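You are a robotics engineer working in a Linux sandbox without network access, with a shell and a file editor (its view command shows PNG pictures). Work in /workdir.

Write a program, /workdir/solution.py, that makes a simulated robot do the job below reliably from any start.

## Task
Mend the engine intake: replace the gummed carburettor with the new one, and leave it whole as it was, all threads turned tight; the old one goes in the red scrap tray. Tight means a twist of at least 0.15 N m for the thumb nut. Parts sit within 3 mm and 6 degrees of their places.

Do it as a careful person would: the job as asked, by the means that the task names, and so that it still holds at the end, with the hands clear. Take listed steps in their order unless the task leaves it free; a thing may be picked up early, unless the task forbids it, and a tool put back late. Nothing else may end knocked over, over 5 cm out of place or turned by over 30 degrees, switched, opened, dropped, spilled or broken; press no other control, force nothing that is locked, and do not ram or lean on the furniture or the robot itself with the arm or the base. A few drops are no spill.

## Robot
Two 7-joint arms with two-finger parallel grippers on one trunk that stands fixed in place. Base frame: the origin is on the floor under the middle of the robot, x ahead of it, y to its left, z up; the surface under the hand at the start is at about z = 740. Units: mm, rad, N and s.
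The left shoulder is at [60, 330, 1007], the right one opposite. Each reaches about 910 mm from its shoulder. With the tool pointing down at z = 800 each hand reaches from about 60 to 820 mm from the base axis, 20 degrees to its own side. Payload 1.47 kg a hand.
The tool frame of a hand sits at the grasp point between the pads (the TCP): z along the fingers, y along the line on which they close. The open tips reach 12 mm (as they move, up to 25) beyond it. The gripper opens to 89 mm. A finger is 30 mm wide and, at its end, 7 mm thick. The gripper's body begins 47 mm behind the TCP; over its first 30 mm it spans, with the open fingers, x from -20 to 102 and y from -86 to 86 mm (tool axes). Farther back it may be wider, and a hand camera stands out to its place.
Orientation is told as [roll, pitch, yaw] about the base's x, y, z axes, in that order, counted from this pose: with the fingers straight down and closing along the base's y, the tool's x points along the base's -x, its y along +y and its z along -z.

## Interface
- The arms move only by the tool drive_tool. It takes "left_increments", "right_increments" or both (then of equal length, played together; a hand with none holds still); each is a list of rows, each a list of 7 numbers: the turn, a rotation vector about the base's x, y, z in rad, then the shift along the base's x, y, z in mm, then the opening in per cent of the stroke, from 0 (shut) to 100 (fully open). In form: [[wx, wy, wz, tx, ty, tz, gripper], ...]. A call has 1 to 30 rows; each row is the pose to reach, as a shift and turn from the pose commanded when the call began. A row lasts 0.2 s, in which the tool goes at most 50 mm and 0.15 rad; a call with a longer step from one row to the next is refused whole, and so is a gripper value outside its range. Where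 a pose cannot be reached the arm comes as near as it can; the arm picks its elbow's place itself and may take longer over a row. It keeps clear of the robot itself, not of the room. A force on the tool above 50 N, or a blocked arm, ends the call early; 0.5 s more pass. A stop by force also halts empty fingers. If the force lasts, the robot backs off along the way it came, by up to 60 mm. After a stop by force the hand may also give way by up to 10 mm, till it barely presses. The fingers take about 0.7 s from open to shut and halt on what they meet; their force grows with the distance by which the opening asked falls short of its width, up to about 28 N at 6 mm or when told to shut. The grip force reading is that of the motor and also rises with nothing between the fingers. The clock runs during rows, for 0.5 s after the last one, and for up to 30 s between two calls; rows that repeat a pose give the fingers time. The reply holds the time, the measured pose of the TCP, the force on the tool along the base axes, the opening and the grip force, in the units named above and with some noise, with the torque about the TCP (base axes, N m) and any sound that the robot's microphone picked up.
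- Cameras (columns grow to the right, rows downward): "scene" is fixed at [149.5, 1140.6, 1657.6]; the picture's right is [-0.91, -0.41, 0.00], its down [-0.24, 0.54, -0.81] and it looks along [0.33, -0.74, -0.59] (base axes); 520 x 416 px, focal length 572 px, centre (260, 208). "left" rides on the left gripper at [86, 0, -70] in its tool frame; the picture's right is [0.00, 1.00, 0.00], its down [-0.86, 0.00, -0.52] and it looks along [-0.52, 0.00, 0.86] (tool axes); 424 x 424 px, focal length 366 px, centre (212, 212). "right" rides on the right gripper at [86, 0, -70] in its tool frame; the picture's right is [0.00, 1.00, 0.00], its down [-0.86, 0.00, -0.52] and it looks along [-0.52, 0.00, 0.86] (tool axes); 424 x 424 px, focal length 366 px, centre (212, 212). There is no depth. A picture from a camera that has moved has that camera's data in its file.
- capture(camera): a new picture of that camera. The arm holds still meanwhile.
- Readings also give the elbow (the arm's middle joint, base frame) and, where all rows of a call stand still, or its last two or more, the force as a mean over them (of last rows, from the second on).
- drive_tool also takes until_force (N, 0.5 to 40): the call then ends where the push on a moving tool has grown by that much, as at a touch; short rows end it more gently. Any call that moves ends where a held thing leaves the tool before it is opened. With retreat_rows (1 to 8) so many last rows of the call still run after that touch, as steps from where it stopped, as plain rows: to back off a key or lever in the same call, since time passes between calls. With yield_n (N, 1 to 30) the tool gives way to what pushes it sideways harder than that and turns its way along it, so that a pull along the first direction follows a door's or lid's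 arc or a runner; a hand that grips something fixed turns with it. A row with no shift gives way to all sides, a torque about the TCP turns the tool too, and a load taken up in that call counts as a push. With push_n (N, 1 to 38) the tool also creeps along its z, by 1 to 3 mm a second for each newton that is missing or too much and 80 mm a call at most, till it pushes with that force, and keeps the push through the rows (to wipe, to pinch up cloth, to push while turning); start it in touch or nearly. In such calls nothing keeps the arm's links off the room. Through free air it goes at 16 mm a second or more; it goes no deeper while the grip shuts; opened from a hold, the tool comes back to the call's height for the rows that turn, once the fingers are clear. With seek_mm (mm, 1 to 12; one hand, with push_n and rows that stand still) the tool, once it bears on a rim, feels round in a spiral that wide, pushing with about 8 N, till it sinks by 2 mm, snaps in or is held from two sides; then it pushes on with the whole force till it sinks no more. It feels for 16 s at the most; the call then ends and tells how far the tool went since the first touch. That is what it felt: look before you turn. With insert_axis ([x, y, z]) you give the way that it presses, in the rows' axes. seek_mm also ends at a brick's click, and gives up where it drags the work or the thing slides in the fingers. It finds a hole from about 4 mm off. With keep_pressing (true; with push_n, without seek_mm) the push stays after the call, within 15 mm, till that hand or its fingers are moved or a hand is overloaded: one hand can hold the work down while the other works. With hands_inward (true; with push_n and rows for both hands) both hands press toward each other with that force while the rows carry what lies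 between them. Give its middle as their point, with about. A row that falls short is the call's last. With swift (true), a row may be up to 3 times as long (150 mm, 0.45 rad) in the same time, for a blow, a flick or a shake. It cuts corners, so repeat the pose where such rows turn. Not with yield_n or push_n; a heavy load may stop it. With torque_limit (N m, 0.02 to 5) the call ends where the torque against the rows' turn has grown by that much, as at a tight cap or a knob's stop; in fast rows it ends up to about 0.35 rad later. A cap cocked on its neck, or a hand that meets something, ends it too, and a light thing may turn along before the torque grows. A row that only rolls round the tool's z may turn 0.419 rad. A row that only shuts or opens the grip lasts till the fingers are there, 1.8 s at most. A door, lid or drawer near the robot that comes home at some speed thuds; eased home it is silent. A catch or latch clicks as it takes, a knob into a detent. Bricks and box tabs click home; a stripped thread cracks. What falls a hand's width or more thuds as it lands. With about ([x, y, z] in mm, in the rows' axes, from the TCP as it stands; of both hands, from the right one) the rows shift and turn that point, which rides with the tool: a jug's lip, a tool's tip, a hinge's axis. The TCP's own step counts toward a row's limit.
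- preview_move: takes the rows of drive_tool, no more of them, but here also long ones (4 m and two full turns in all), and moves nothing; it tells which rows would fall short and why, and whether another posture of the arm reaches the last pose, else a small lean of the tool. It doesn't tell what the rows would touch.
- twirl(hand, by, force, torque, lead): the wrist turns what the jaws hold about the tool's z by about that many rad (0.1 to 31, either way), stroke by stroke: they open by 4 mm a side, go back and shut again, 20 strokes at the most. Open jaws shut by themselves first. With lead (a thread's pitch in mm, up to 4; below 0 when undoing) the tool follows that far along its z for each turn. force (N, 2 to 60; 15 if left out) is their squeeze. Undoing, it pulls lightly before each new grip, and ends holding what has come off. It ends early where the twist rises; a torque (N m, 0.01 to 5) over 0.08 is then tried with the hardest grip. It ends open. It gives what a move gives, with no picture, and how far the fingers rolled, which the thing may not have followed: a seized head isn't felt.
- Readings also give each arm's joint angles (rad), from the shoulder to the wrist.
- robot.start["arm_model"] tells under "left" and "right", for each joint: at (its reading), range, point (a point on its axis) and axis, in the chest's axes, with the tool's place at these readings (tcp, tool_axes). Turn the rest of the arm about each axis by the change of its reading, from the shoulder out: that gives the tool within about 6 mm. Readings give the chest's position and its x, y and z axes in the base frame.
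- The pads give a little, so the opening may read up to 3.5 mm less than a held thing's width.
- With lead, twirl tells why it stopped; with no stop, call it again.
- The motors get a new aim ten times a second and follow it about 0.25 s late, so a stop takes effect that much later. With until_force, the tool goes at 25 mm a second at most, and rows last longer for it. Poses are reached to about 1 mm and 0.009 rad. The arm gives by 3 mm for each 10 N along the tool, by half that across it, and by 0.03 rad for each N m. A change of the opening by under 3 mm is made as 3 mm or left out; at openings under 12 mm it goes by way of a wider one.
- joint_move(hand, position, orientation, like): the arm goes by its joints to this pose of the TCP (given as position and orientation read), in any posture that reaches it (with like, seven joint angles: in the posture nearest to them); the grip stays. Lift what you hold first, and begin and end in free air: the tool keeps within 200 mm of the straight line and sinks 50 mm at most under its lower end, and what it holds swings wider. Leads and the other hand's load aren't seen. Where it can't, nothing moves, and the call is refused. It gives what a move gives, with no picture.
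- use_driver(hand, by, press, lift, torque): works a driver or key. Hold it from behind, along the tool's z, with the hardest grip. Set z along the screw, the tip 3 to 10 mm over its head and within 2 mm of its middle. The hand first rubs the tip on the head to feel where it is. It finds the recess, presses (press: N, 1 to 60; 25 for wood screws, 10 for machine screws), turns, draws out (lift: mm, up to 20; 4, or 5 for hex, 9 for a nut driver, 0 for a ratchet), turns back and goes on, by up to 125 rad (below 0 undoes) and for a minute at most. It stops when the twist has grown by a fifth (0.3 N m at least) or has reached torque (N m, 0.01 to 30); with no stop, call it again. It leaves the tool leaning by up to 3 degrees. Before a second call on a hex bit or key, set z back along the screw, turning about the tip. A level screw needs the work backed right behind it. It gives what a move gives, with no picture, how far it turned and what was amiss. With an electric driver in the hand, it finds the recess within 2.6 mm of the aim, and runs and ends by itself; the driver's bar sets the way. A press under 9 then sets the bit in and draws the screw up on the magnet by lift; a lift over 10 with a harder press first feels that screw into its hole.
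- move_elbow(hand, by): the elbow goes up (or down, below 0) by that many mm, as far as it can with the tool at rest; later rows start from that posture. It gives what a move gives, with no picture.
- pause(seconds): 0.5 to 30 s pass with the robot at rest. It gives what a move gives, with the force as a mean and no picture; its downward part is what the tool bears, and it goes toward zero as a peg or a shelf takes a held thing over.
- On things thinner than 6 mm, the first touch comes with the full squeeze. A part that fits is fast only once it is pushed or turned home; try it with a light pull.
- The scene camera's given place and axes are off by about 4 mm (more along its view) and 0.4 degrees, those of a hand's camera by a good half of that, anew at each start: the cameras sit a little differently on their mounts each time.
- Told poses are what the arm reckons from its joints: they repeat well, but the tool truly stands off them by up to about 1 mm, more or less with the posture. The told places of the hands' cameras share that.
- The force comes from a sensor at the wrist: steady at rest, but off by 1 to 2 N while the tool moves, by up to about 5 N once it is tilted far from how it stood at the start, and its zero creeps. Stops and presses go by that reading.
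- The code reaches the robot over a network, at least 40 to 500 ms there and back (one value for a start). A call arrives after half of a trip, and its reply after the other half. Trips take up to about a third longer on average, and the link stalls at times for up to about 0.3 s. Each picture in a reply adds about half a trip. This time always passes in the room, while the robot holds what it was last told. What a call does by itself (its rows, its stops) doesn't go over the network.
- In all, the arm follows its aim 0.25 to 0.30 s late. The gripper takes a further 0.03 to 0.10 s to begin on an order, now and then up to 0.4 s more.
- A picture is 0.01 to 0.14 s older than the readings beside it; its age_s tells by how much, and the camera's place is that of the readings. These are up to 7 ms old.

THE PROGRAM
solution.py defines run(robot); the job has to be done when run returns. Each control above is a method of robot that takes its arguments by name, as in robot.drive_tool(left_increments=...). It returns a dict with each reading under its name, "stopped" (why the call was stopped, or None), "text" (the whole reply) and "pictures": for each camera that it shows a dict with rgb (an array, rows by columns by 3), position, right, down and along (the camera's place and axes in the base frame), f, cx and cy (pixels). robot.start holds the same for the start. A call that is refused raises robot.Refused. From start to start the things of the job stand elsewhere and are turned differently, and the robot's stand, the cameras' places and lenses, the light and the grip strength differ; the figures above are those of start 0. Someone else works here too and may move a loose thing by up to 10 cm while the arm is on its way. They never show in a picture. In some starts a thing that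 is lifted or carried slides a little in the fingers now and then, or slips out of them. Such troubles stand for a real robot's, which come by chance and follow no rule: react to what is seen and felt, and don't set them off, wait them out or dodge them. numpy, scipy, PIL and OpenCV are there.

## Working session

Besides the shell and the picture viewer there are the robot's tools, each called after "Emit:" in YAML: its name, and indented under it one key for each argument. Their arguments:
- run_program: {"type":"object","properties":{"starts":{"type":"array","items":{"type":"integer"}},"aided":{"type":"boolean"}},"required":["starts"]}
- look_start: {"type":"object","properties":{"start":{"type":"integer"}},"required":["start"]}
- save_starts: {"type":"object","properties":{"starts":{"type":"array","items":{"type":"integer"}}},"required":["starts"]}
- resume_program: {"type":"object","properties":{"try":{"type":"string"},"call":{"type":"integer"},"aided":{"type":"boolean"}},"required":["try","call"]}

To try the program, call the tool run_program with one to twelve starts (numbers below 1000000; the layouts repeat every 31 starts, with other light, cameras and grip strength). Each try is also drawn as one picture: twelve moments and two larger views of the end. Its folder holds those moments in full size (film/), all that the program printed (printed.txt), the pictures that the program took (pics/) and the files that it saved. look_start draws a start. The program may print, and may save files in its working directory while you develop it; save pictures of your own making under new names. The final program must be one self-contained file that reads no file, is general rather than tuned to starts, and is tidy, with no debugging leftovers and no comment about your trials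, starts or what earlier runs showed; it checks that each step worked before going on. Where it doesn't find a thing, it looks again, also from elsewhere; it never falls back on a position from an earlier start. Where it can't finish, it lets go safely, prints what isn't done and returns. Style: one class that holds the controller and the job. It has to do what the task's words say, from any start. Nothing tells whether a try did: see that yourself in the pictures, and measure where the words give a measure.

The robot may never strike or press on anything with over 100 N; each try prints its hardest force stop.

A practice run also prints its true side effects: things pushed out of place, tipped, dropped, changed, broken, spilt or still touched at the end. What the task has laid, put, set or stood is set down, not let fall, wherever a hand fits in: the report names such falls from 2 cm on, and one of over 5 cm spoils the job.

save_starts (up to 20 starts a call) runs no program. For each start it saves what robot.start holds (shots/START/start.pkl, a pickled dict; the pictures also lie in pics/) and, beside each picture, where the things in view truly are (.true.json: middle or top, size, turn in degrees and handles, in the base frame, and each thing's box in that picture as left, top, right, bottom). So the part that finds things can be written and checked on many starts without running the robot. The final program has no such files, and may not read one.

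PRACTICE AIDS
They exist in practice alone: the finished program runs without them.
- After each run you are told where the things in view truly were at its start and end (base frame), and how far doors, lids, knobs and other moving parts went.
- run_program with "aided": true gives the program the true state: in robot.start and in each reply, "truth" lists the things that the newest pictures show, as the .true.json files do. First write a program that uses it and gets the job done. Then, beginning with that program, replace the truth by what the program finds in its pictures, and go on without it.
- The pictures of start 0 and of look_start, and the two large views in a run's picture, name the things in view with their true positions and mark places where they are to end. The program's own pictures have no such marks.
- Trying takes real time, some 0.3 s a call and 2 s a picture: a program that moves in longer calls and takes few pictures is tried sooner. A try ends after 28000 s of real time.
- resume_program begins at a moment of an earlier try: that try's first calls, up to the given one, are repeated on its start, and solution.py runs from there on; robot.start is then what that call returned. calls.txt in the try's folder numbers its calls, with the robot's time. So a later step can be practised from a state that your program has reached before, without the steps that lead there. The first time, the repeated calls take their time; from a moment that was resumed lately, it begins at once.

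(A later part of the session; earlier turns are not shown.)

```bash
cd /workdir && ls && ls dev dev/parts && wc -l dev/parts/* && ls runs 2>/dev/null | tail; cat dev/build.py dev/hook.py
```

```text
dev
pics
runs
shots
solution.py
start0
view
dev:
build.py
core.py
grid.py
hook.py
lib.py
mock.py
mont.py
parts
summ.py
t1.py
t2.py
t3.py
t4.py
t5.py
t6.py
t7.py
t8.py
vlib.py
x1.py
x2.py
x3.py
x4.py
x5.py
x6.py
x7.py
x8.py
x9.py

dev/parts:
a_geometry.py
b_shapes.py
c_vision.py
d_arms.py
e_job.py
   60 dev/parts/a_geometry.py
   78 dev/parts/b_shapes.py
  198 dev/parts/c_vision.py
  128 dev/parts/d_arms.py
  646 dev/parts/e_job.py
 1110 total
016_start36
016_start39
016_start40
016_start5
016_start8
016_start9
017_start1
017_start2
017_start8
017_start9
import sys,glob
src=''.join(open(f).read() for f in sorted(glob.glob('/workdir/dev/parts/*.py')))
for extra in sys.argv[1:]: src+=open(extra).read()
open('/workdir/solution.py','w').write(src)
compile(src,'solution.py','exec'); print(len(src.split('\n')),'lines')

# ---------------- dev hook
import time as _time, traceback as _tb, pickle as _pk
_log=open('log.txt','w'); _state={'t':0,'n':0,'depth':0,'cap':0}
def _p(*a):
    print('%6.1f #%d'%(_state['t'],_state['n']),' '*_state['depth']+' '.join(str(x) for x in a),file=_log,flush=True)
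def _f(T):
    if T is None: return 'None'
    return '(%.1f %.1f %.1f y%.1f t%.1f)'%(*T[:3,3],np.degrees(yaw_of(T if T[2,2]>0 else T@DOWN)),np.degrees(tilt_of(T if T[2,2]>0 else T@DOWN)))
def _a(x):
    if isinstance(x,np.ndarray) and x.shape==(4,4): return _f(x)
    if isinstance(x,SimpleNamespace): return getattr(x,'name','view')
    if isinstance(x,(list,tuple)): return '['+','.join(_a(y) for y in x[:3])+']' if len(x)<4 else '[%d]'%len(x)
    if isinstance(x,float): return '%.2f'%x
    return getattr(x,'__name__',str(x))
class _Proxy:
    def __init__(s,r): s._r=r; s.start=r.start; s.Refused=r.Refused
    def __getattr__(s,name):
        def f(**kw):
            _state['n']+=1
            d=getattr(s._r,name)(**kw)
            if name=='capture':
                _state['cap']+=1; _p('capture',kw['camera'],_state['cap'])
                for t in d.get('truth',[]):
                    key=(t['name'],str(t.get('centre',t.get('top'))),t['yaw'],t.get('tilt'))
                    if key not in _seen: _seen.add(key); _p('   TRUE',*key)
                return d
            _state['t']=d['time_s']
            h=kw.get('hand') or ('left' if 'left_increments' in kw else 'right' if 'right_increments' in kw else _state.get('h','left')); _state['h']=h
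            opt={k:v for k,v in kw.items() if not k.endswith('increments') and k not in('hand','position','orientation','like','seconds')}
            extra=[l for l in d['text'].split('\n') if l and not l.startswith(('left_','right_','time_s','chest','left joints','right joints','stops so far'))]
            _p('.',name[:5],h[0],len(kw.get(h+'_increments',[])),opt or '',d[h+'_position'],d[h+'_orientation'],'F',d[h+'_force'],'T',d[h+'_wrist_torque'][2],'w',d[h+'_grip_width'],'q',d[h+'_joint angles'][2],d[h+'_joint angles'][6],extra or '')
            return d
        return f
_seen=set()
def _trace(name,fn):
    def f(self,*a,**k):
        _p('>',name,*[_a(x) for x in a]); _state['depth']+=1
        try: r=fn(self,*a,**k)
        except RuntimeError as e: _p('!!',name,e); raise
        finally: _state['depth']-=1
        if name=='sight': _p('<',name,r,_f(a[0].pose))
        elif name=='check_grip': _p('<',name,'grip',_f(a[0].grip),'part',_f(a[0].tool@inv(a[0].grip)))
        elif r is not None: _p('<',name,_a(r))
        return r
    return f
for _n,_fn in list(vars(IntakeRepair).items()):
    if callable(_fn) and _n not in('__init__','note','call','drive','move','turn','set_fingers','rest','passage','look','cost','ways','obstacles','on_engine','free_spots','all_views','swing','park','come_down','nut_seats','attempt','run','map_table','tray_places','go_over','stroke','floor_at','follow'):
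        setattr(IntakeRepair,_n,_trace(_n,_fn))
def _wrapv(name):
    fn=globals()[name]
    def f(*a,**k):
        t0=_time.process_time(); r=fn(*a,**k); _p(' ~',name,_f(r[0]),'%.2f'%r[1],'%.1fs'%(_time.process_time()-t0)); return r
    globals()[name]=f
for _n in [n for n in list(globals()) if n.startswith('find_')]: _wrapv(_n)
def run(robot):
    job=IntakeRepair(_Proxy(robot))
    try: job.run()
    except Exception: _tb.print_exc(file=_log); print(_tb.format_exc()[-300:])
    print('t=%.0f'%_state['t'],'engine',_f(job.engine))
```

```bash
cd /workdir && cat dev/parts/a_geometry.py dev/parts/b_shapes.py dev/parts/c_vision.py
```

```text
"""Replace the gummed carburettor of an engine intake with the new one.

Lengths are in mm and angles in rad; a pose is a 4 x 4 matrix. The frame of a part lies in the
middle of its top face, with x along the line of the studs, y to the back and z up.
"""
from itertools import product
from types import SimpleNamespace

import cv2
import numpy as np
from numpy.linalg import inv, norm
from scipy.ndimage import maximum_filter1d
from scipy.spatial.transform import Rotation

# ------------------------------------------------------------------------------------ geometry

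DOWN = np.diag([-1.0, 1.0, -1.0, 1.0])  # the tool at yaw 0 with its fingers straight down


def pose(shift=(0, 0, 0), turn=(0, 0, 0)):
    matrix = np.eye(4)
    matrix[:3, :3] = cv2.Rodrigues(np.array(turn, float))[0]
    matrix[:3, 3] = shift
    return matrix


def upright(x=0, y=0, z=0, yaw=0):
    return pose((x, y, z), (0, 0, yaw))


def apply(matrix, points):
    return np.asarray(points, float) @ matrix[:3, :3].T + matrix[:3, 3]


def turn_of(matrix):
    return Rotation.from_matrix(matrix[:3, :3]).as_rotvec()


def way_between(start, goal):
    """The turn and the shift, in the base frame, that lead from one pose to another."""
    return np.r_[turn_of(goal @ inv(start)), goal[:3, 3] - start[:3, 3]]


def yaw_of(matrix):
    return np.arctan2(matrix[1, 0] - matrix[0, 1], matrix[0, 0] + matrix[1, 1])


def wrap(angle):
    return (angle + np.pi) % (2 * np.pi) - np.pi


def raised(matrix, by):
    return upright(z=by) @ matrix


def apart(first, second):
    """The level distance between two poses."""
    return norm(first[:2, 3] - second[:2, 3])


# -------------------------------------------------------------------------------------- shapes

RED, TEAL, GREY, DARK, BROWN, GREEN = range(6)
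STUDS = (-27.0, 27.0)


def circle(x, radius, y=0.0, corners=24):
    angles = np.arange(corners) * 2 * np.pi / corners
    return np.c_[x + radius * np.cos(angles), y + radius * np.sin(angles)]


def hull(*outlines):
    return cv2.convexHull(np.vstack(outlines).astype(np.float32))[:, 0].astype(float)


def rim(outline, z, count, cap=1, wall=True):
    """Points along a level outline: place, direction, and the two faces that meet there."""
    closed = np.vstack([outline, outline[:1]])
    sides = np.diff(closed, axis=0)
    length = np.r_[0, np.cumsum(norm(sides, axis=1))]
    along = (np.arange(count) + 0.5) * length[-1] / count
    side = np.searchsorted(length, along) - 1
    way = sides[side] / norm(sides[side], axis=1)[:, None]
    points = np.zeros((count, 4, 3))
    points[:, 0, :2] = closed[side] + way * (along - length[side])[:, None]
    points[:, 0, 2] = z
    points[:, 1, :2] = way
    points[:, 2, 2] = cap
    points[:, 3, :2] = way[:, ::-1] * (wall, -wall)
    return points


def hole(x, radius, z, count):
    return rim(circle(x, radius), z, count, wall=False)


def spots(colour, xs, ys, z):
    return np.array([(x, y, z, colour) for x in xs for y in ys], float)


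def shape(edges, colours, box, period):
    """What a part looks like: its edges, coloured spots, bounding box and period of symmetry."""
    return SimpleNamespace(edges=np.concatenate(edges), spots=np.vstack(colours),
                           box=np.array(box, float), period=period)


def nut_edges(x, z):
    head = [rim(circle(x, 12.5), z - depth, 20, cap=-1) for depth in (1.2, 11.5)]
    return head + [hole(x, 11.5, z, 28), hole(x, 3.1, z, 20)]


def carburettor(metal, label):
    outline = hull(circle(0, 18), *(circle(x, 9, corners=12) for x in STUDS))
    edges = [rim(outline, 0, 72), rim(outline, -6.5, 24, cap=-1), rim(outline, -50, 48, cap=-1),
             hole(0, 8.9, -0.8, 28)] + [hole(x, 3.4, -0.8, 14) for x in STUDS]
    colours = [spots(metal, (-17, 17), (-5, 5), 0), spots(metal, (0,), (-13.5, 13.5), 0),
               spots(label, (-8, 0, 8), (-29.5, -36), -7)]
    return shape(edges, colours, [(-36, -43, -50), (36, 25, 0)], 2 * np.pi)


OVAL = hull(*(circle(x, 29.7, corners=12) for x in STUDS))
COVER_EDGES = [rim(OVAL, 0, 112), rim(OVAL, -39.2, 64, cap=-1)]
COVER_SPOTS = spots(RED, (-40, -15, 15, 40), (-19, 19), 0)

NUT = shape(nut_edges(0, 0), [spots(DARK, (-6, 6), (-6, 6), 0), spots(DARK, (0,), (0,), 0)],
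            [(-12.5, -12.5, -18), (12.5, 12.5, 0)], 0)
CLEANER = shape(COVER_EDGES + [hole(x, 3.5, -0.3, 16) for x in STUDS],
                [COVER_SPOTS], [(-56.5, -29.5, -44), (56.5, 29.5, 0)], np.pi)
INTAKE = shape(COVER_EDGES + nut_edges(STUDS[0], 18) + nut_edges(STUDS[1], 18),
               [COVER_SPOTS, spots(DARK, (-31, -23, 23, 31), (-3, 3), 17)],
               [(-56.5, -29.5, -170), (56.5, 29.5, 18)], np.pi)
OLD_CARBURETTOR = carburettor(BROWN, RED)
NEW_CARBURETTOR = carburettor(GREY, GREEN)
TRAY_OUTLINE = hull(*(circle(x, 10, y) for x in (-65, 65) for y in (-50, 50)))
TRAY = shape([rim(TRAY_OUTLINE, 0, 96), rim(TRAY_OUTLINE, -35, 48, cap=-1)],
             [spots(RED, (-65, -30, 30, 65), (-50, 0, 50), -5)],
             [(-75, -60, -35), (75, 60, 0)], np.pi)

# -------------------------------------------------------------------------------------- vision

WAYS = 8  # edge directions told apart in a search


def make_view(picture):
    """A picture with its camera, its colour classes and the strength and direction of its edges."""
    rgb = picture["rgb"].astype(np.float32)
    red, green, blue = cv2.GaussianBlur(rgb, (0, 0), 0.8).transpose(2, 0, 1)
    total = red + green + blue + 30
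    warm, yellow = (red - green) / total, (green - blue) / total
    grey = (abs(warm) < 0.06) & (abs(yellow) < 0.045)
    colours = np.array([(warm > 0.07) & (yellow < 0.45 * warm),
                        (warm < -0.025) & (yellow > 0) & (yellow < 0.035 - 0.4 * warm),
                        grey & (total > 240), grey & (total < 480),
                        (warm > 0.01) & (yellow > 0.03) & (yellow > 0.45 * warm),
                        (warm < -0.02) & (yellow > 0.035 - 0.4 * warm)], np.float32)
    tone = cv2.GaussianBlur(np.log(rgb + 40), (0, 0), 0.8)
    dx, dy = (cv2.Scharr(tone, -1, *order) / 32 for order in ((1, 0), (0, 1)))
    camera = np.eye(4)
    axes = np.array([picture[name] for name in ("right", "down", "along")]).T
    camera[:3, :3] = Rotation.from_matrix(axes).as_matrix()
    camera[:3, 3] = picture["position"]
    return SimpleNamespace(pose=camera, f=picture["f"], colours=colours,
                           centre=np.array([picture["cx"], picture["cy"]]) - 0.5,
                           slope=np.dstack([(dx * dx).sum(2), (dx * dy).sum(2), (dy * dy).sum(2)]))


def pixels(view, points):
    """Where points, given in the camera's frame, show in the picture."""
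    return points[..., :2] / np.maximum(points[..., 2:], 1) * view.f + view.centre


def in_picture(view, at):
    return ((at > 1) & (at < np.array(view.slope.shape[1::-1]) - 2)).all(-1)


def read_layers(view, layers, layer, at, outside):
    inside = in_picture(view, at)
    column, row = np.moveaxis((at * inside[..., None] + 0.5).astype(int), -1, 0)
    return np.where(inside, layers[layer, row, column], outside)


def contrast(slope, across):
    """The contrast of an edge that is crossed in the given direction; 1 is just a clear one."""
    xx, xy, yy = np.moveaxis(slope, -1, 0)
    x, y = across[..., 0], across[..., 1]
    square = np.maximum(xx * x * x + 2 * xy * x * y + yy * y * y, 0)
    return np.sqrt(square * (square / np.maximum(xx + yy, square + 1e-9)) ** 3) / 0.04


def saturated(value):
    return value ** 2 / (1 + value ** 2)


def project_edges(view, edges, turn, shift):
    """Pixels and crossing directions of edge points, and which of them face the camera."""
    place, way, cap, wall = np.moveaxis(edges @ turn.T, 1, 0)
    place = place + shift[..., None, :]
    at = pixels(view, place)
    way = pixels(view, place + 0.1 * way) - at
    across = way[..., ::-1] * (1, -1) / (norm(way, axis=-1, keepdims=True) + 1e-9)
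    facing = np.minimum((place * cap).sum(-1), (place * wall).sum(-1)) < 0
    return at, across, facing


def colour_match(view, form, turn, shift):
    at = pixels(view, form.spots[:, :3] @ turn.T + shift[..., None, :])
    return read_layers(view, view.colours, form.spots[:, 3].astype(int), at, 0.5).mean(-1)


def nearest_edges(view, form, seen, reach):
    """For a part at a pose in the camera's frame: the picture's edge next to each of its own."""
    at, across, facing = project_edges(view, form.edges, seen[:3, :3], seen[:3, 3])
    facing &= in_picture(view, at)
    steps = np.arange(-2.5 * reach - 0.5, 2.5 * reach + 0.6, 0.5)
    line = (at[:, None] + across[:, None] * steps[:, None]).astype(np.float32)
    sharp = contrast(cv2.remap(view.slope, line, None, cv2.INTER_CUBIC), across[:, None])
    before, here, after = sharp[:, :-2], sharp[:, 1:-1], sharp[:, 2:]
    offset = steps[1:-1] + 0.25 * (after - before) / np.maximum(2 * here - before - after, 1e-6)
    peak = (here >= before) & (here > after)
    weight = peak * saturated(here / reach ** 0.5) * np.exp(-0.5 * np.minimum((offset / reach) ** 2, 50))
    best = np.arange(len(at)), weight.argmax(1)
    target = at + across * (offset * peak)[best][:, None]
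    return target, across, weight[best] * facing, facing


def fit(form, views, model, spread, reach):
    """Adjust parameters, each expected within its spread, till a part's edges meet the pictures'.

    model(parameters) gives the part's pose in the frame of each view's camera. Returns the
    parameters and the share of the edges that were found.
    """
    spread = np.array(spread, float)
    values = np.zeros(len(spread))
    for width in np.r_[np.geomspace(max(reach, 1), 1, 7), 1, 1]:
        matches = [nearest_edges(view, form, seen, width)
                   for view, seen in zip(views, model(values * spread))]

        def misfit(trial):
            errors = [trial * 0.7 * width]
            for view, seen, match in zip(views, model(trial * spread), matches):
                target, across, weight, _ = match
                off = pixels(view, apply(seen, form.edges[:, 0])) - target
                errors.append((off * across).sum(1) * np.sqrt(weight))
            return np.concatenate(errors)

        now = misfit(values)
        slopes = np.array([misfit(values + step) - now for step in np.eye(len(values)) * 1e-3])
        values = values - np.linalg.lstsq(slopes.T * 1e3, now, rcond=None)[0]
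    found = sum(match[2].sum() for match in matches)
    return values * spread, found / max(sum(match[3].sum() for match in matches), 50)


def recognise(view, form, turns, places, step, spread):
    """The best pose of a part among all the given turns and places, refined, and its score.

    The spread tells how far the refinement may go: three shifts and three turns in the base frame.
    """
    to_camera = inv(view.pose)
    shifts = apply(to_camera, places)
    shifts = shifts[in_picture(view, pixels(view, shifts)) & (shifts[:, 2] > 20)]
    if not len(shifts):
        return None, 0.0
    turns = [(to_camera @ turn)[:3, :3] for turn in turns]
    colour = np.array([colour_match(view, form, turn, shifts) for turn in turns])
    likely = colour >= max(colour.max() - 0.3, 0.3)
    if not likely.any():
        return None, 0.0
    slack = max(step * view.f / np.median(shifts[likely.any(0), 2]), 2)
    angles = np.arange(WAYS) * np.pi / WAYS
    layers = np.array([cv2.dilate(saturated(contrast(view.slope, across)).astype(np.float32),
                                  np.ones((int(slack / 1.5) * 2 + 1,) * 2))
                       for across in np.c_[np.cos(angles), np.sin(angles)]])
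    layers -= 0.6 * layers.mean(0)
    score = np.full(colour.shape, -1.0)
    for index, turn in enumerate(turns):
        chosen = np.flatnonzero(likely[index])
        at, across, facing = project_edges(view, form.edges[::2], turn, shifts[chosen])
        way = np.round(np.arctan2(across[..., 1], across[..., 0]) * WAYS / np.pi).astype(int) % WAYS
        edges = (read_layers(view, layers, way, at, 0.15) * facing).sum(1)
        score[index, chosen] = edges / np.maximum(facing.sum(1), 1) + 0.4 * colour[index, chosen]
    best = None, 0.0
    for _ in range(6):
        index, place = np.unravel_index(score.argmax(), score.shape)
        if score[index, place] < 0:
            break
        alike = [np.trace(turn.T @ turns[index]) > 2.75 for turn in turns]
        score[np.ix_(alike, norm(shifts - shifts[place], axis=1) < 2.5 * step)] = -1
        seen = np.eye(4)
        seen[:3, :3], seen[:3, 3] = turns[index], shifts[place]
        found = refine(view, form, view.pose @ seen, spread, slack)
        best = max(best, found, key=lambda candidate: candidate[1])
    return best


def refine(view, form, guess, spread, reach):
    """A part's pose near a guess, and a score from 0 to 1 for its edges and colours."""
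    def moved(by):
        result = pose(turn=by[3:]) @ guess
        result[:3, 3] = guess[:3, 3] + by[:3]
        return result

    to_camera = inv(view.pose)
    by, edges = fit(form, [view], lambda values: [to_camera @ moved(values)], spread, reach)
    seen = to_camera @ moved(by)
    return moved(by), edges * (0.4 + 0.6 * colour_match(view, form, seen[:3, :3], seen[:3, 3]))


def find_standing(view, form, top, middle, radius, play=1.0, taken=()):
    """Look for an upright part whose top is at a height, round a point but off the taken ones."""
    step = 1.2 + 0.07 * form.box[1, 0]
    steps = np.arange(-radius, radius + 1, step)
    x, y = np.meshgrid(steps, steps)
    places = np.c_[x.ravel() + middle[0], y.ravel() + middle[1], np.full(x.size, top)]
    for point in taken:
        places = places[norm(places[:, :2] - point, axis=1) > 18]
    at = pixels(view, apply(inv(view.pose), places))
    places = places[read_layers(view, cv2.erode(view.colours[TEAL], None)[None], 0, at, 1) == 0]
    yaws = np.arange(0, form.period + 1e-3, np.pi / 18)[1 if form.period else 0:]
    spread = (20, 20, play, 1e-6, 1e-6, 0.3 if form.period else 1e-6)
    return recognise(view, form, [upright(yaw=yaw) for yaw in yaws], places, step, spread)


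def find_held(view, form, tool, expected):
    """Look for a part between the pads, where it may have slid and swung from its expected pose."""
    spread = (5, 5, 5, 0.1, 0.1, 0.1)
    found = refine(view, form, expected, spread, 3)
    if norm((inv(expected) @ found[0])[2, :2]) < 0.04:
        found = refine(view, form, expected, (5, 5, 2, 1e-6, 1e-6, 0.1), 3)
    if found[1] > 0.65:
        return found
    slides = list(product(np.arange(-12, 13, 1.5), (-1.5, 0, 1.5), np.arange(-6, 16, 1.5)))
    places = expected[:3, 3] + np.array(slides) @ tool[:3, :3].T
    turns = [pose(turn=tool[:3, 1] * swing) @ expected for swing in np.arange(-10, 11) * 0.05]
    return max(found, recognise(view, form, turns, places, 1.2, spread), key=lambda pair: pair[1])
```

```bash
cd /workdir && cat dev/parts/d_arms.py
```

```text
# ------------------------------------------------------------------------------ arms and parts

STROKE = 89.0
UPPER_ARM, FOREARM, HAND, WRIST_OFFSET = 297.7, 351.1, 247.0, 76.0
REACH = 636.0  # from the shoulder to the wrist, a little short of full stretch
ROLL = 2.8  # the usable range of the last joint, either way
PITCH = 1.0
TIGHT = 0.25  # N m
SURE = 0.55  # the least score of a sighting

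# Heights over the top of the air cleaner.
PASSAGE, NUT_TOP, STUD_TOP, CARBURETTOR_TOP, TABLE_TOP = 130.0, 18.0, 7.5, -44.0, -170.0

ENGINE_POINTS = np.array([*product(np.linspace(-46, 46, 7), (-32, 32), (-108,)),
                          *product((-30, 0, 30), (-55, 55), (-122,)),
                          *product((0,), (-70, 70), (-128,)),
                          *product(STUDS, (0,), np.linspace(-94, STUD_TOP, 8))])
CELL = 10.0
CELLS = np.stack(np.mgrid[200:951:CELL, -800:801:CELL], -1)


def make_arm(start, name, side):
    shoulder = np.array(start["arm_model"][name]["point"][0]) @ np.array(start["chest axes"])
    return SimpleNamespace(name=name, side=side, shoulder=shoulder + start["chest position"],
                           opening=STROKE, load=None, grip=None, parked=False)


def make_part(name, form, width=0.0, opening=STROKE, grips=()):
    """A loose thing. Its grips are poses of the tool in the part's own frame."""
    return SimpleNamespace(name=name, form=form, height=-form.box[0, 2], width=width,
                           opening=opening, grips=grips, pose=None, mounted=False)


def grips_from_above(height, yaws, leans=(0,)):
    return [upright(z=height, yaw=yaw) @ pose(turn=(0, lean, 0)) @ DOWN
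            for yaw in yaws for lean in leans]


def wrist_of(arm, tool):
    """The wrist's place as seen from the shoulder."""
    fingers = tool[:3, 2]
    hub = tool[:3, 3] - HAND * fingers - arm.shoulder
    across = hub - (hub @ fingers) * fingers
    return hub - WRIST_OFFSET * across / norm(across)


def bearing_of(arm, point):
    return np.arctan2(point[1] - arm.shoulder[1], point[0] - arm.shoulder[0])


def roll_of(arm, tool):
    """The angle of the last joint at a pose of the tool."""
    return wrap(arm.side * (yaw_of(tool @ DOWN) - bearing_of(arm, tool[:3, 3])) - np.pi)


def rolled_to(arm, point, roll):
    """The pose with the fingers straight down at a point and the last joint at an angle."""
    return upright(*point, bearing_of(arm, point) + arm.side * (roll + np.pi)) @ DOWN


def posture(arm, tool):
    """Rough joint angles for a pose of the tool, with the elbow straight above the arm's line."""
    wrist = wrist_of(arm, tool)
    span = min(norm(wrist), REACH)
    lift = np.arccos((UPPER_ARM ** 2 + span ** 2 - FOREARM ** 2) / (2 * UPPER_ARM * span))
    bend = np.arccos((span ** 2 - UPPER_ARM ** 2 - FOREARM ** 2) / (2 * UPPER_ARM * FOREARM))
    shoulder, elbow = np.arccos(wrist[2] / norm(wrist)) - lift - 0.172, bend + 0.395
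    lean = np.arcsin(tool[:2, 2] @ wrist[:2] / norm(wrist[:2]))
    return [-arm.side * np.arctan2(wrist[1], wrist[0]), shoulder, 0.0, elbow, 0.0,
            np.pi - lean - shoulder - elbow, roll_of(arm, tool)]


def strain(arm, tool):
    """How awkward a pose of the tool is for an arm: 0 at best, infinite if it is out of reach."""
    wrist, roll = wrist_of(arm, tool), abs(roll_of(arm, tool))
    if norm(wrist) > REACH or norm(wrist[:2]) < 180 or roll > ROLL + 0.01:
        return np.inf
    return 0.05 * roll + 2 * max(roll - 2.3, 0) + max(norm(wrist) - 600, 0) / 40


def within_reach(arm, tool):
    """The pose itself, or the nearest one toward the shoulder that the arm reaches."""
    while norm(wrist_of(arm, tool)) > REACH:
        bearing = bearing_of(arm, tool[:3, 3])
        tool = upright(-3 * np.cos(bearing), -3 * np.sin(bearing)) @ tool
    return tool


def clearance(frame, boxes, points):
    """The distance from some boxes, each given by two corners in a frame, to the nearest point."""
    points = apply(inv(frame), points)
    return min(np.maximum(low - points, points - high).max(1).min() for low, high in boxes)


def hand_boxes(opening):
    """The finger tips, the finger links and the gripper's body in the tool's frame."""
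    tips, links = opening / 2 + 8, opening / 2 + 20
    return np.array([[(-15, -tips, -15), (15, tips, tips_at(opening))],
                     [(-15, -links, -47), (15, links, -15)], [(-30, -86, -250), (102, 86, -47)]])


def tips_at(opening):
    """How far the finger tips reach beyond the TCP."""
    return np.sqrt(55 ** 2 - (opening / 2 - 9) ** 2) - 30


def path_between(arm, start, goal):
    """Poses along the straight line between two, turning the way that the last joint allows."""
    ends = []
    for tool, roll in ((start, arm.roll), (goal, roll_of(arm, goal))):
        yaw = bearing_of(arm, tool[:3, 3]) + arm.side * (roll + np.pi)
        yaw += wrap(yaw_of(tool @ DOWN) - yaw)
        ends.append(np.r_[tool[:3, 3], yaw, turn_of(upright(yaw=-yaw) @ tool @ DOWN)])
    change = ends[1] - ends[0]
    count = int(max(norm(change[:3]) / 25, norm(change[3:]) / 0.13)) + 2
    return [upright(*step[:4]) @ pose(turn=step[4:]) @ DOWN for step in np.linspace(*ends, count)]


def tilt_of(matrix):
    return np.arccos(np.clip(matrix[2, 2], -1, 1))


def alike(found, known, period):
    """Of the poses that look the same as the one found, the one turned most like a known pose."""
    turn = wrap(yaw_of(known) - yaw_of(found))
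    return found @ upright(yaw=round(turn / period) * period if period else turn)
```

```bash
cd /workdir && sed -n 1,330p dev/parts/e_job.py
```

```text
class IntakeRepair:
    """Drives the robot and does the job. A step that goes wrong raises RuntimeError."""

    def __init__(self, robot):
        self.robot = robot
        self.arms = [make_arm(robot.start, "left", 1), make_arm(robot.start, "right", -1)]
        self.note(robot.start)
        for arm in self.arms:
            arm.aim = arm.tool
            arm.mount = inv(arm.tool) @ make_view(robot.start["pictures"][arm.name]).pose
        self.main = self.arms[0]  # the arm that works on the engine
        self.engine = None
        self.table = 740.0
        self.bare = np.zeros(CELLS.shape[:2], bool)

        round_grips = grips_from_above(11, np.arange(12) * np.pi / 6)
        ear_grips = grips_from_above(9, (-np.pi / 2, np.pi / 2), np.arange(-3, 4) * 0.2)
        self.nuts = [make_part(f"{which} thumb nut", NUT, 24.5, 44, round_grips)
                     for which in ("first", "second")]
        self.cleaner = make_part("air cleaner", CLEANER, 59.5, 80,
                                 grips_from_above(-26.5, (0, np.pi)))
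        self.old = make_part("gummed carburettor", OLD_CARBURETTOR, 72, 85, ear_grips)
        self.new = make_part("new carburettor", NEW_CARBURETTOR, 72, 85, ear_grips)
        self.tray = make_part("scrap tray", TRAY)
        self.parts = [*self.nuts, self.cleaner, self.old, self.new, self.tray]

    # ---------------------------------------------------------------------------------- moving

    def note(self, reply):
        for arm in self.arms:
            turn = Rotation.from_euler("xyz", reply[arm.name + "_orientation"]).as_rotvec()
            arm.tool = pose(reply[arm.name + "_position"], turn) @ DOWN
            arm.force = reply[arm.name + "_force"][2]
            arm.twist = reply[arm.name + "_wrist_torque"][2]
            arm.width = reply[arm.name + "_grip_width"]
            arm.roll = reply[arm.name + "_joint angles"][6]

    def call(self, arm, aim, control, **arguments):
        """Run one control that takes an arm to an aim. Returns whether it was stopped early."""
        try:
            reply = getattr(self.robot, control)(**arguments)
        except self.robot.Refused as refusal:
            raise RuntimeError(f"the robot refused a move ({refusal})") from refusal
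        self.note(reply)
        arm.aim = arm.tool if reply["stopped"] or "push_n" in arguments else aim
        if arm.load and arm.width < arm.load.width - 12:
            lost, arm.load = arm.load, None
            lost.pose, lost.mounted = arm.tool @ inv(arm.grip), False
            raise RuntimeError(f"the {lost.name} slipped out of the fingers")
        return bool(reply["stopped"])

    def drive(self, arm, steps, **options):
        """Play rows, each a turn and a shift from the arm's aim."""
        rows = [[*map(float, step), arm.opening / STROKE * 100] for step in steps]
        aim = pose(turn=rows[-1][:3]) @ arm.aim
        aim[:3, 3] = arm.aim[:3, 3] + rows[-1][3:6]
        return self.call(arm, aim, "drive_tool", **{arm.name + "_increments": rows}, **options)

    def move(self, arm, goal, step=25.0, **options):
        """Go straight to a pose, by so many mm a row. Returns whether the arm was stopped."""
        while True:
            way = way_between(arm.aim, goal)
            count = int(max(norm(way[:3]) / 0.14, norm(way[3:]) / step)) + 1
            steps = [way * row / count for row in range(1, min(count, 30) + 1)]
            stopped = self.drive(arm, steps, **options)
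            if stopped or count <= 30:
                return stopped

    def settle(self, arm, goal):
        """Take out what is left sideways between the measured pose and the goal."""
        for _ in range(4):
            if apart(arm.tool, goal) > 0.5:
                self.move(arm, upright(*0.6 * (goal - arm.tool)[:2, 3]) @ arm.aim)

    def follow(self, arm, path):
        """Pass through poses that lie close together, except in height."""
        poses = []
        for before, after in zip([arm.aim, *path], path):
            count = int(norm(after[:3, 3] - before[:3, 3]) / 30) + 1
            poses += [pose((before - after)[:3, 3] * left / count) @ after
                      for left in reversed(range(count))]
        for first in range(0, len(poses), 20):
            if self.drive(arm, [way_between(arm.aim, each) for each in poses[first:first + 20]]):
                raise RuntimeError("the arm was stopped on its way")

    def carry(self, arm, goal):
        """Take the load to a pose, high enough over all that stands on the way."""
        obstacles = self.obstacles(but=arm.load)
        path = path_between(arm, arm.aim, goal)
        heights = []
        for tool in path:
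            while min(clearance(tool, hand_boxes(arm.width), obstacles),
                      clearance(tool @ inv(arm.grip), [arm.load.form.box], obstacles)) < 12:
                tool = raised(tool, 6)
            heights.append(tool[2, 3])
        heights = np.minimum(np.maximum.accumulate(heights), np.maximum.accumulate(heights[::-1])[::-1])
        heights = maximum_filter1d(heights, 3)
        self.follow(arm, [*(within_reach(arm, raised(tool, height - tool[2, 3]))
                            for tool, height in zip(path, heights)), goal])

    def turn(self, arm, angle, rise=0.0, axis=None, step=0.41, **options):
        """Turn the tool about an upright axis, its own unless another is given."""
        lever = np.zeros(3) if axis is None else arm.aim[:3, 3] - axis
        shares = np.linspace(0, 1, int(abs(angle) / step) + 2)[1:]
        return self.drive(arm, [(0, 0, share * angle,
                                 *apply(upright(z=share * rise, yaw=share * angle), lever) - lever)
                                for share in shares], **options)

    def set_fingers(self, arm, opening):
        arm.opening = opening
        self.drive(arm, [np.zeros(6)])

    def rest(self, arm):
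        self.call(arm, arm.aim, "pause", seconds=0.5)

    def passage(self, arm, tool):
        """The pose over a given one from which the hand and its load clear all on the table."""
        height = self.table - TABLE_TOP + PASSAGE
        return within_reach(arm, raised(tool, max(height - tool[2, 3], 0)))

    def swing(self, arm, goal):
        """Rise to the height of passage and go over to a pose up there."""
        if arm.aim[2, 3] < self.passage(arm, arm.aim)[2, 3] - 5:
            if self.move(arm, self.passage(arm, arm.aim), step=35):
                raise RuntimeError("the arm was stopped on its way up")
        angles = Rotation.from_matrix((goal @ DOWN)[:3, :3]).as_euler("xyz")
        if self.call(arm, goal, "joint_move", hand=arm.name, position=goal[:3, 3].tolist(),
                     orientation=angles.tolist(), like=list(map(float, posture(arm, goal)))):
            raise RuntimeError("the arm was stopped on its way")

    def park(self, arm):
        if not arm.parked:
            self.swing(arm, upright(250, 480 * arm.side, self.table + 390, 1.2 * arm.side) @ DOWN)
            arm.parked = True

    def go_over(self, arm, tool):
        """Bring a hand over a pose, with the other arm out of the way."""
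        for other in self.arms:
            if other is not arm:
                self.park(other)
        arm.parked = False
        self.swing(arm, self.passage(arm, tool))

    def come_down(self, arm, goal, **options):
        """Go down to a pose where nothing should be met."""
        if self.move(arm, goal, **options):
            raise RuntimeError("the hand met something on its way down")

    def feel_down(self, arm, goal, force):
        """Go down till a touch that is expected at the goal. Returns the height left over it."""
        if not self.move(arm, raised(goal, 6), until_force=force + 3):
            self.move(arm, raised(goal, -10), step=1.2, until_force=force)
        return arm.tool[2, 3] - goal[2, 3]

    def let_go(self, arm):
        """Open the fingers and draw them up and away from what they held."""
        part, arm.load = arm.load, None
        if part:
            part.pose = arm.tool @ inv(arm.grip)
        self.set_fingers(arm, part.opening if part else STROKE)
        self.move(arm, within_reach(arm, raised(arm.aim, 70)))

    # ---------------------------------------------------------------------------------- seeing

    def look(self, arm):
        self.rest(arm)
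        view = make_view(self.robot.capture(camera=arm.name)["pictures"][arm.name])
        view.pose = arm.tool @ arm.mount
        self.map_table(view)
        return view

    def look_at_scene(self):
        for arm in self.arms:
            self.park(arm)
        view = make_view(self.robot.capture(camera="scene")["pictures"]["scene"])
        self.map_table(view)
        return view

    def look_toward(self, point):
        """A picture of the table round a point, by the nearer arm from the robot's side."""
        arm = min(self.arms, key=lambda each: norm(point[:2] - each.shoulder[:2]))
        bearing = bearing_of(arm, point)
        distance = max(norm(point[:2] - arm.shoulder[:2]) - 140, 280)
        place = arm.shoulder[:2] + distance * np.array([np.cos(bearing), np.sin(bearing)])
        self.go_over(arm, rolled_to(arm, (*place, self.table), 0.1 - ROLL))
        return self.look(arm)

    def all_views(self, last=None):
        """Pictures, one after another, of a thing's last place and then of the whole table."""
        if last is not None:
            yield self.look_toward(last[:3, 3])
        yield self.look_at_scene()
        for x, y in ((500, 150), (500, 450), (750, 450), (750, 150),
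                     (750, -150), (750, -450), (500, -450), (500, -150)):
            yield self.look_toward(np.array([x, y]))

    def map_table(self, view):
        cells = apply(inv(view.pose), np.dstack([CELLS, np.full(CELLS.shape[:2], self.table)]))
        self.bare |= read_layers(view, view.colours, TEAL, pixels(view, cells), 0) > 0

    def sight(self, part, view, near=None, radius=650):
        """Note a part's pose if a picture shows it standing. Returns whether it does."""
        top = part.pose[2, 3] if part.mounted else self.table + part.height
        middle = (600, 0) if near is None else near[:2, 3]
        twins = [other.pose[:2, 3] for other in self.parts
                 if other is not part and other.form is part.form]
        found, score = find_standing(view, part.form, top, middle, radius, taken=twins)
        if score < SURE:
            return False
        found[2, 3] = top if part.mounted or part is self.tray else self.floor_at(found) + part.height
        part.pose = found if part.pose is None else alike(found, part.pose, part.form.period)
        return True

    def floor_at(self, place):
        """The height of what a thing stands on at a place: the tray, the engine's plate or the table."""
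        for frame, half, height in ((self.tray.pose, (69, 54), 4), (self.engine, (85, 60), 6)):
            if frame is not None and (abs((inv(frame) @ place)[:2, 3]) < half).all():
                return self.table + height
        return self.table

    def search(self, part):
        if not any(self.sight(part, view) for view in self.all_views(part.pose)):
            raise RuntimeError(f"the {part.name} is nowhere to be seen")

    def check_grip(self, arm, view):
        """Measure how the held part now lies between the fingers."""
        found, score = find_held(view, arm.load.form, arm.tool, arm.tool @ inv(arm.grip))
        if score < 0.45:
            raise RuntimeError(f"the {arm.load.name} doesn't show between the fingers")
        arm.grip = inv(found) @ arm.tool

    # -------------------------------------------------------------------------------- planning

    def obstacles(self, but):
        """Points on all known things, and high over the parts of the table that were never seen."""
        things = [part for part in self.parts if part.pose is not None]
        hidden = CELLS[cv2.erode(1 - self.bare.astype(np.uint8), np.ones((9, 9))) > 0][::5]
        for place in [self.engine, *(part.pose for part in things)]:
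            hidden = hidden[norm(hidden - place[:2, 3], axis=1) > 160]
        return np.vstack([apply(self.engine, ENGINE_POINTS),
                          np.c_[hidden, np.full(len(hidden), self.table + 265)],
                          *(apply(part.pose, part.form.edges[::2, 0])
                            for part in things if part is not but)])

    def on_engine(self, place):
        return apart(place, self.engine) < 40 and place[2, 3] > self.table + 100

    def cost(self, arm, part, place, grip, obstacles):
        """How awkward it is to hold a part at a place with a grip; infinite if it can't be done."""
        tool = place @ grip
        lean = tilt_of(tool @ DOWN)
        if self.on_engine(place):
            return strain(arm, tool) if arm is self.main and lean < 0.15 else np.inf
        cost = max(strain(arm, tool), strain(arm, raised(tool, 50))) + 3 * lean
        if cost == np.inf:
            return cost
        room = clearance(tool, hand_boxes(part.opening), obstacles)
        return cost + max(15 - room, 0) / 5 if room > -3 else np.inf

    def ways(self, part, start, goals, obstacles):
        """The ways to take a part from a start to one of its goals: (cost, arm, grip, goal)."""
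        ways = []
        for arm, grip in product(self.arms, part.grips):
            first = self.cost(arm, part, start, grip, obstacles)
            if first < np.inf:
                ways += [(first + self.cost(arm, part, goal, grip, obstacles)
                          + 0.1 * abs(roll_of(arm, goal @ grip) - roll_of(arm, start @ grip)),
                          arm, grip, goal) for goal in goals]
        return sorted((way for way in ways if way[0] < np.inf), key=lambda way: way[0])

    def free_spots(self, part):
        """Places on the bare table for a part, the roomiest near the engine first."""
        bare = cv2.morphologyEx(self.bare.astype(np.uint8), cv2.MORPH_CLOSE, np.ones((5, 5)))
        room = cv2.distanceTransform(np.pad(bare, 1), cv2.DIST_L2, 5)[1:-1, 1:-1] * CELL
        room = np.minimum(room, norm(CELLS - self.engine[:2, 3], axis=2) - 70)
        for other in self.parts:
            if other is not part and other.pose is not None:
                gap = norm(CELLS - other.pose[:2, 3], axis=2) - other.form.box[1, 0]
                room = np.minimum(room, gap + 15)
        span = norm(CELLS - self.main.shoulder[:2], axis=2)
        merit = np.minimum(room, 125) - 0.15 * norm(CELLS - self.engine[:2, 3], axis=2)
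        merit[(room < part.form.box[1, 0] + 45) | (span < 330) | (span > 620)] = -np.inf
        while merit.max() > -np.inf:
            cell = CELLS[np.unravel_index(merit.argmax(), merit.shape)]
            merit[norm(CELLS - cell, axis=2) < 35] = -np.inf
            yield [upright(*cell, self.table + part.height, yaw)
                   for yaw in np.arange(12) * np.pi / 6]

    def plan(self, part, goals):
        """The arm, the grip and the next place for a part on its way to one of its goals.

        Without goals any free spot will do. Where no hand gets there in one go, the next place
        is a free spot at which the part is taken anew.
        """
        obstacles = self.obstacles(but=part)
        for _, arm, grip, goal in self.ways(part, part.pose, goals or [], obstacles):
            return arm, grip, goal
        for stops in self.free_spots(part):
            onward = [stop for stop in stops if not goals or self.ways(part, stop, goals, obstacles)]
            for _, arm, grip, stop in self.ways(part, part.pose, onward, obstacles):
                return arm, grip, stop
        raise RuntimeError(f"no hand can take the {part.name} where it has to go")

    # -------------------------------------------------------------------------------- handling

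    def take(self, part, goals):
        """Pick a part up, following it if it has been moved. Returns the arm and where to go."""
        for _ in range(8):
            arm, grip, goal = self.plan(part, goals)
            planned = part.pose
            self.go_over(arm, planned @ grip)
            self.set_fingers(arm, part.opening)
            if not self.sight(part, self.look(arm), planned, 20 if part.mounted else 150):
                self.search(part)
            elif self.close_in(arm, part, grip, planned):
                return arm, goal
        raise RuntimeError(f"the {part.name} is never where it was seen")

    def close_in(self, arm, part, grip, planned):
        """Come down over a part, look once more and grip it, unless it is no longer as planned."""
        def moved():
            return apart(part.pose, planned) > 12 or norm(turn_of(inv(planned) @ part.pose)) > 0.2

        if moved():
            return False
        self.come_down(arm, within_reach(arm, raised(part.pose @ grip, 45 - min(grip[2, 3], 0))))
        if not self.sight(part, self.look(arm), part.pose, 10) or moved():
            return False
        tool = part.pose @ grip
        tool = raised(tool, max(self.table + tips_at(part.width) - tool[2, 3], 0))
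```

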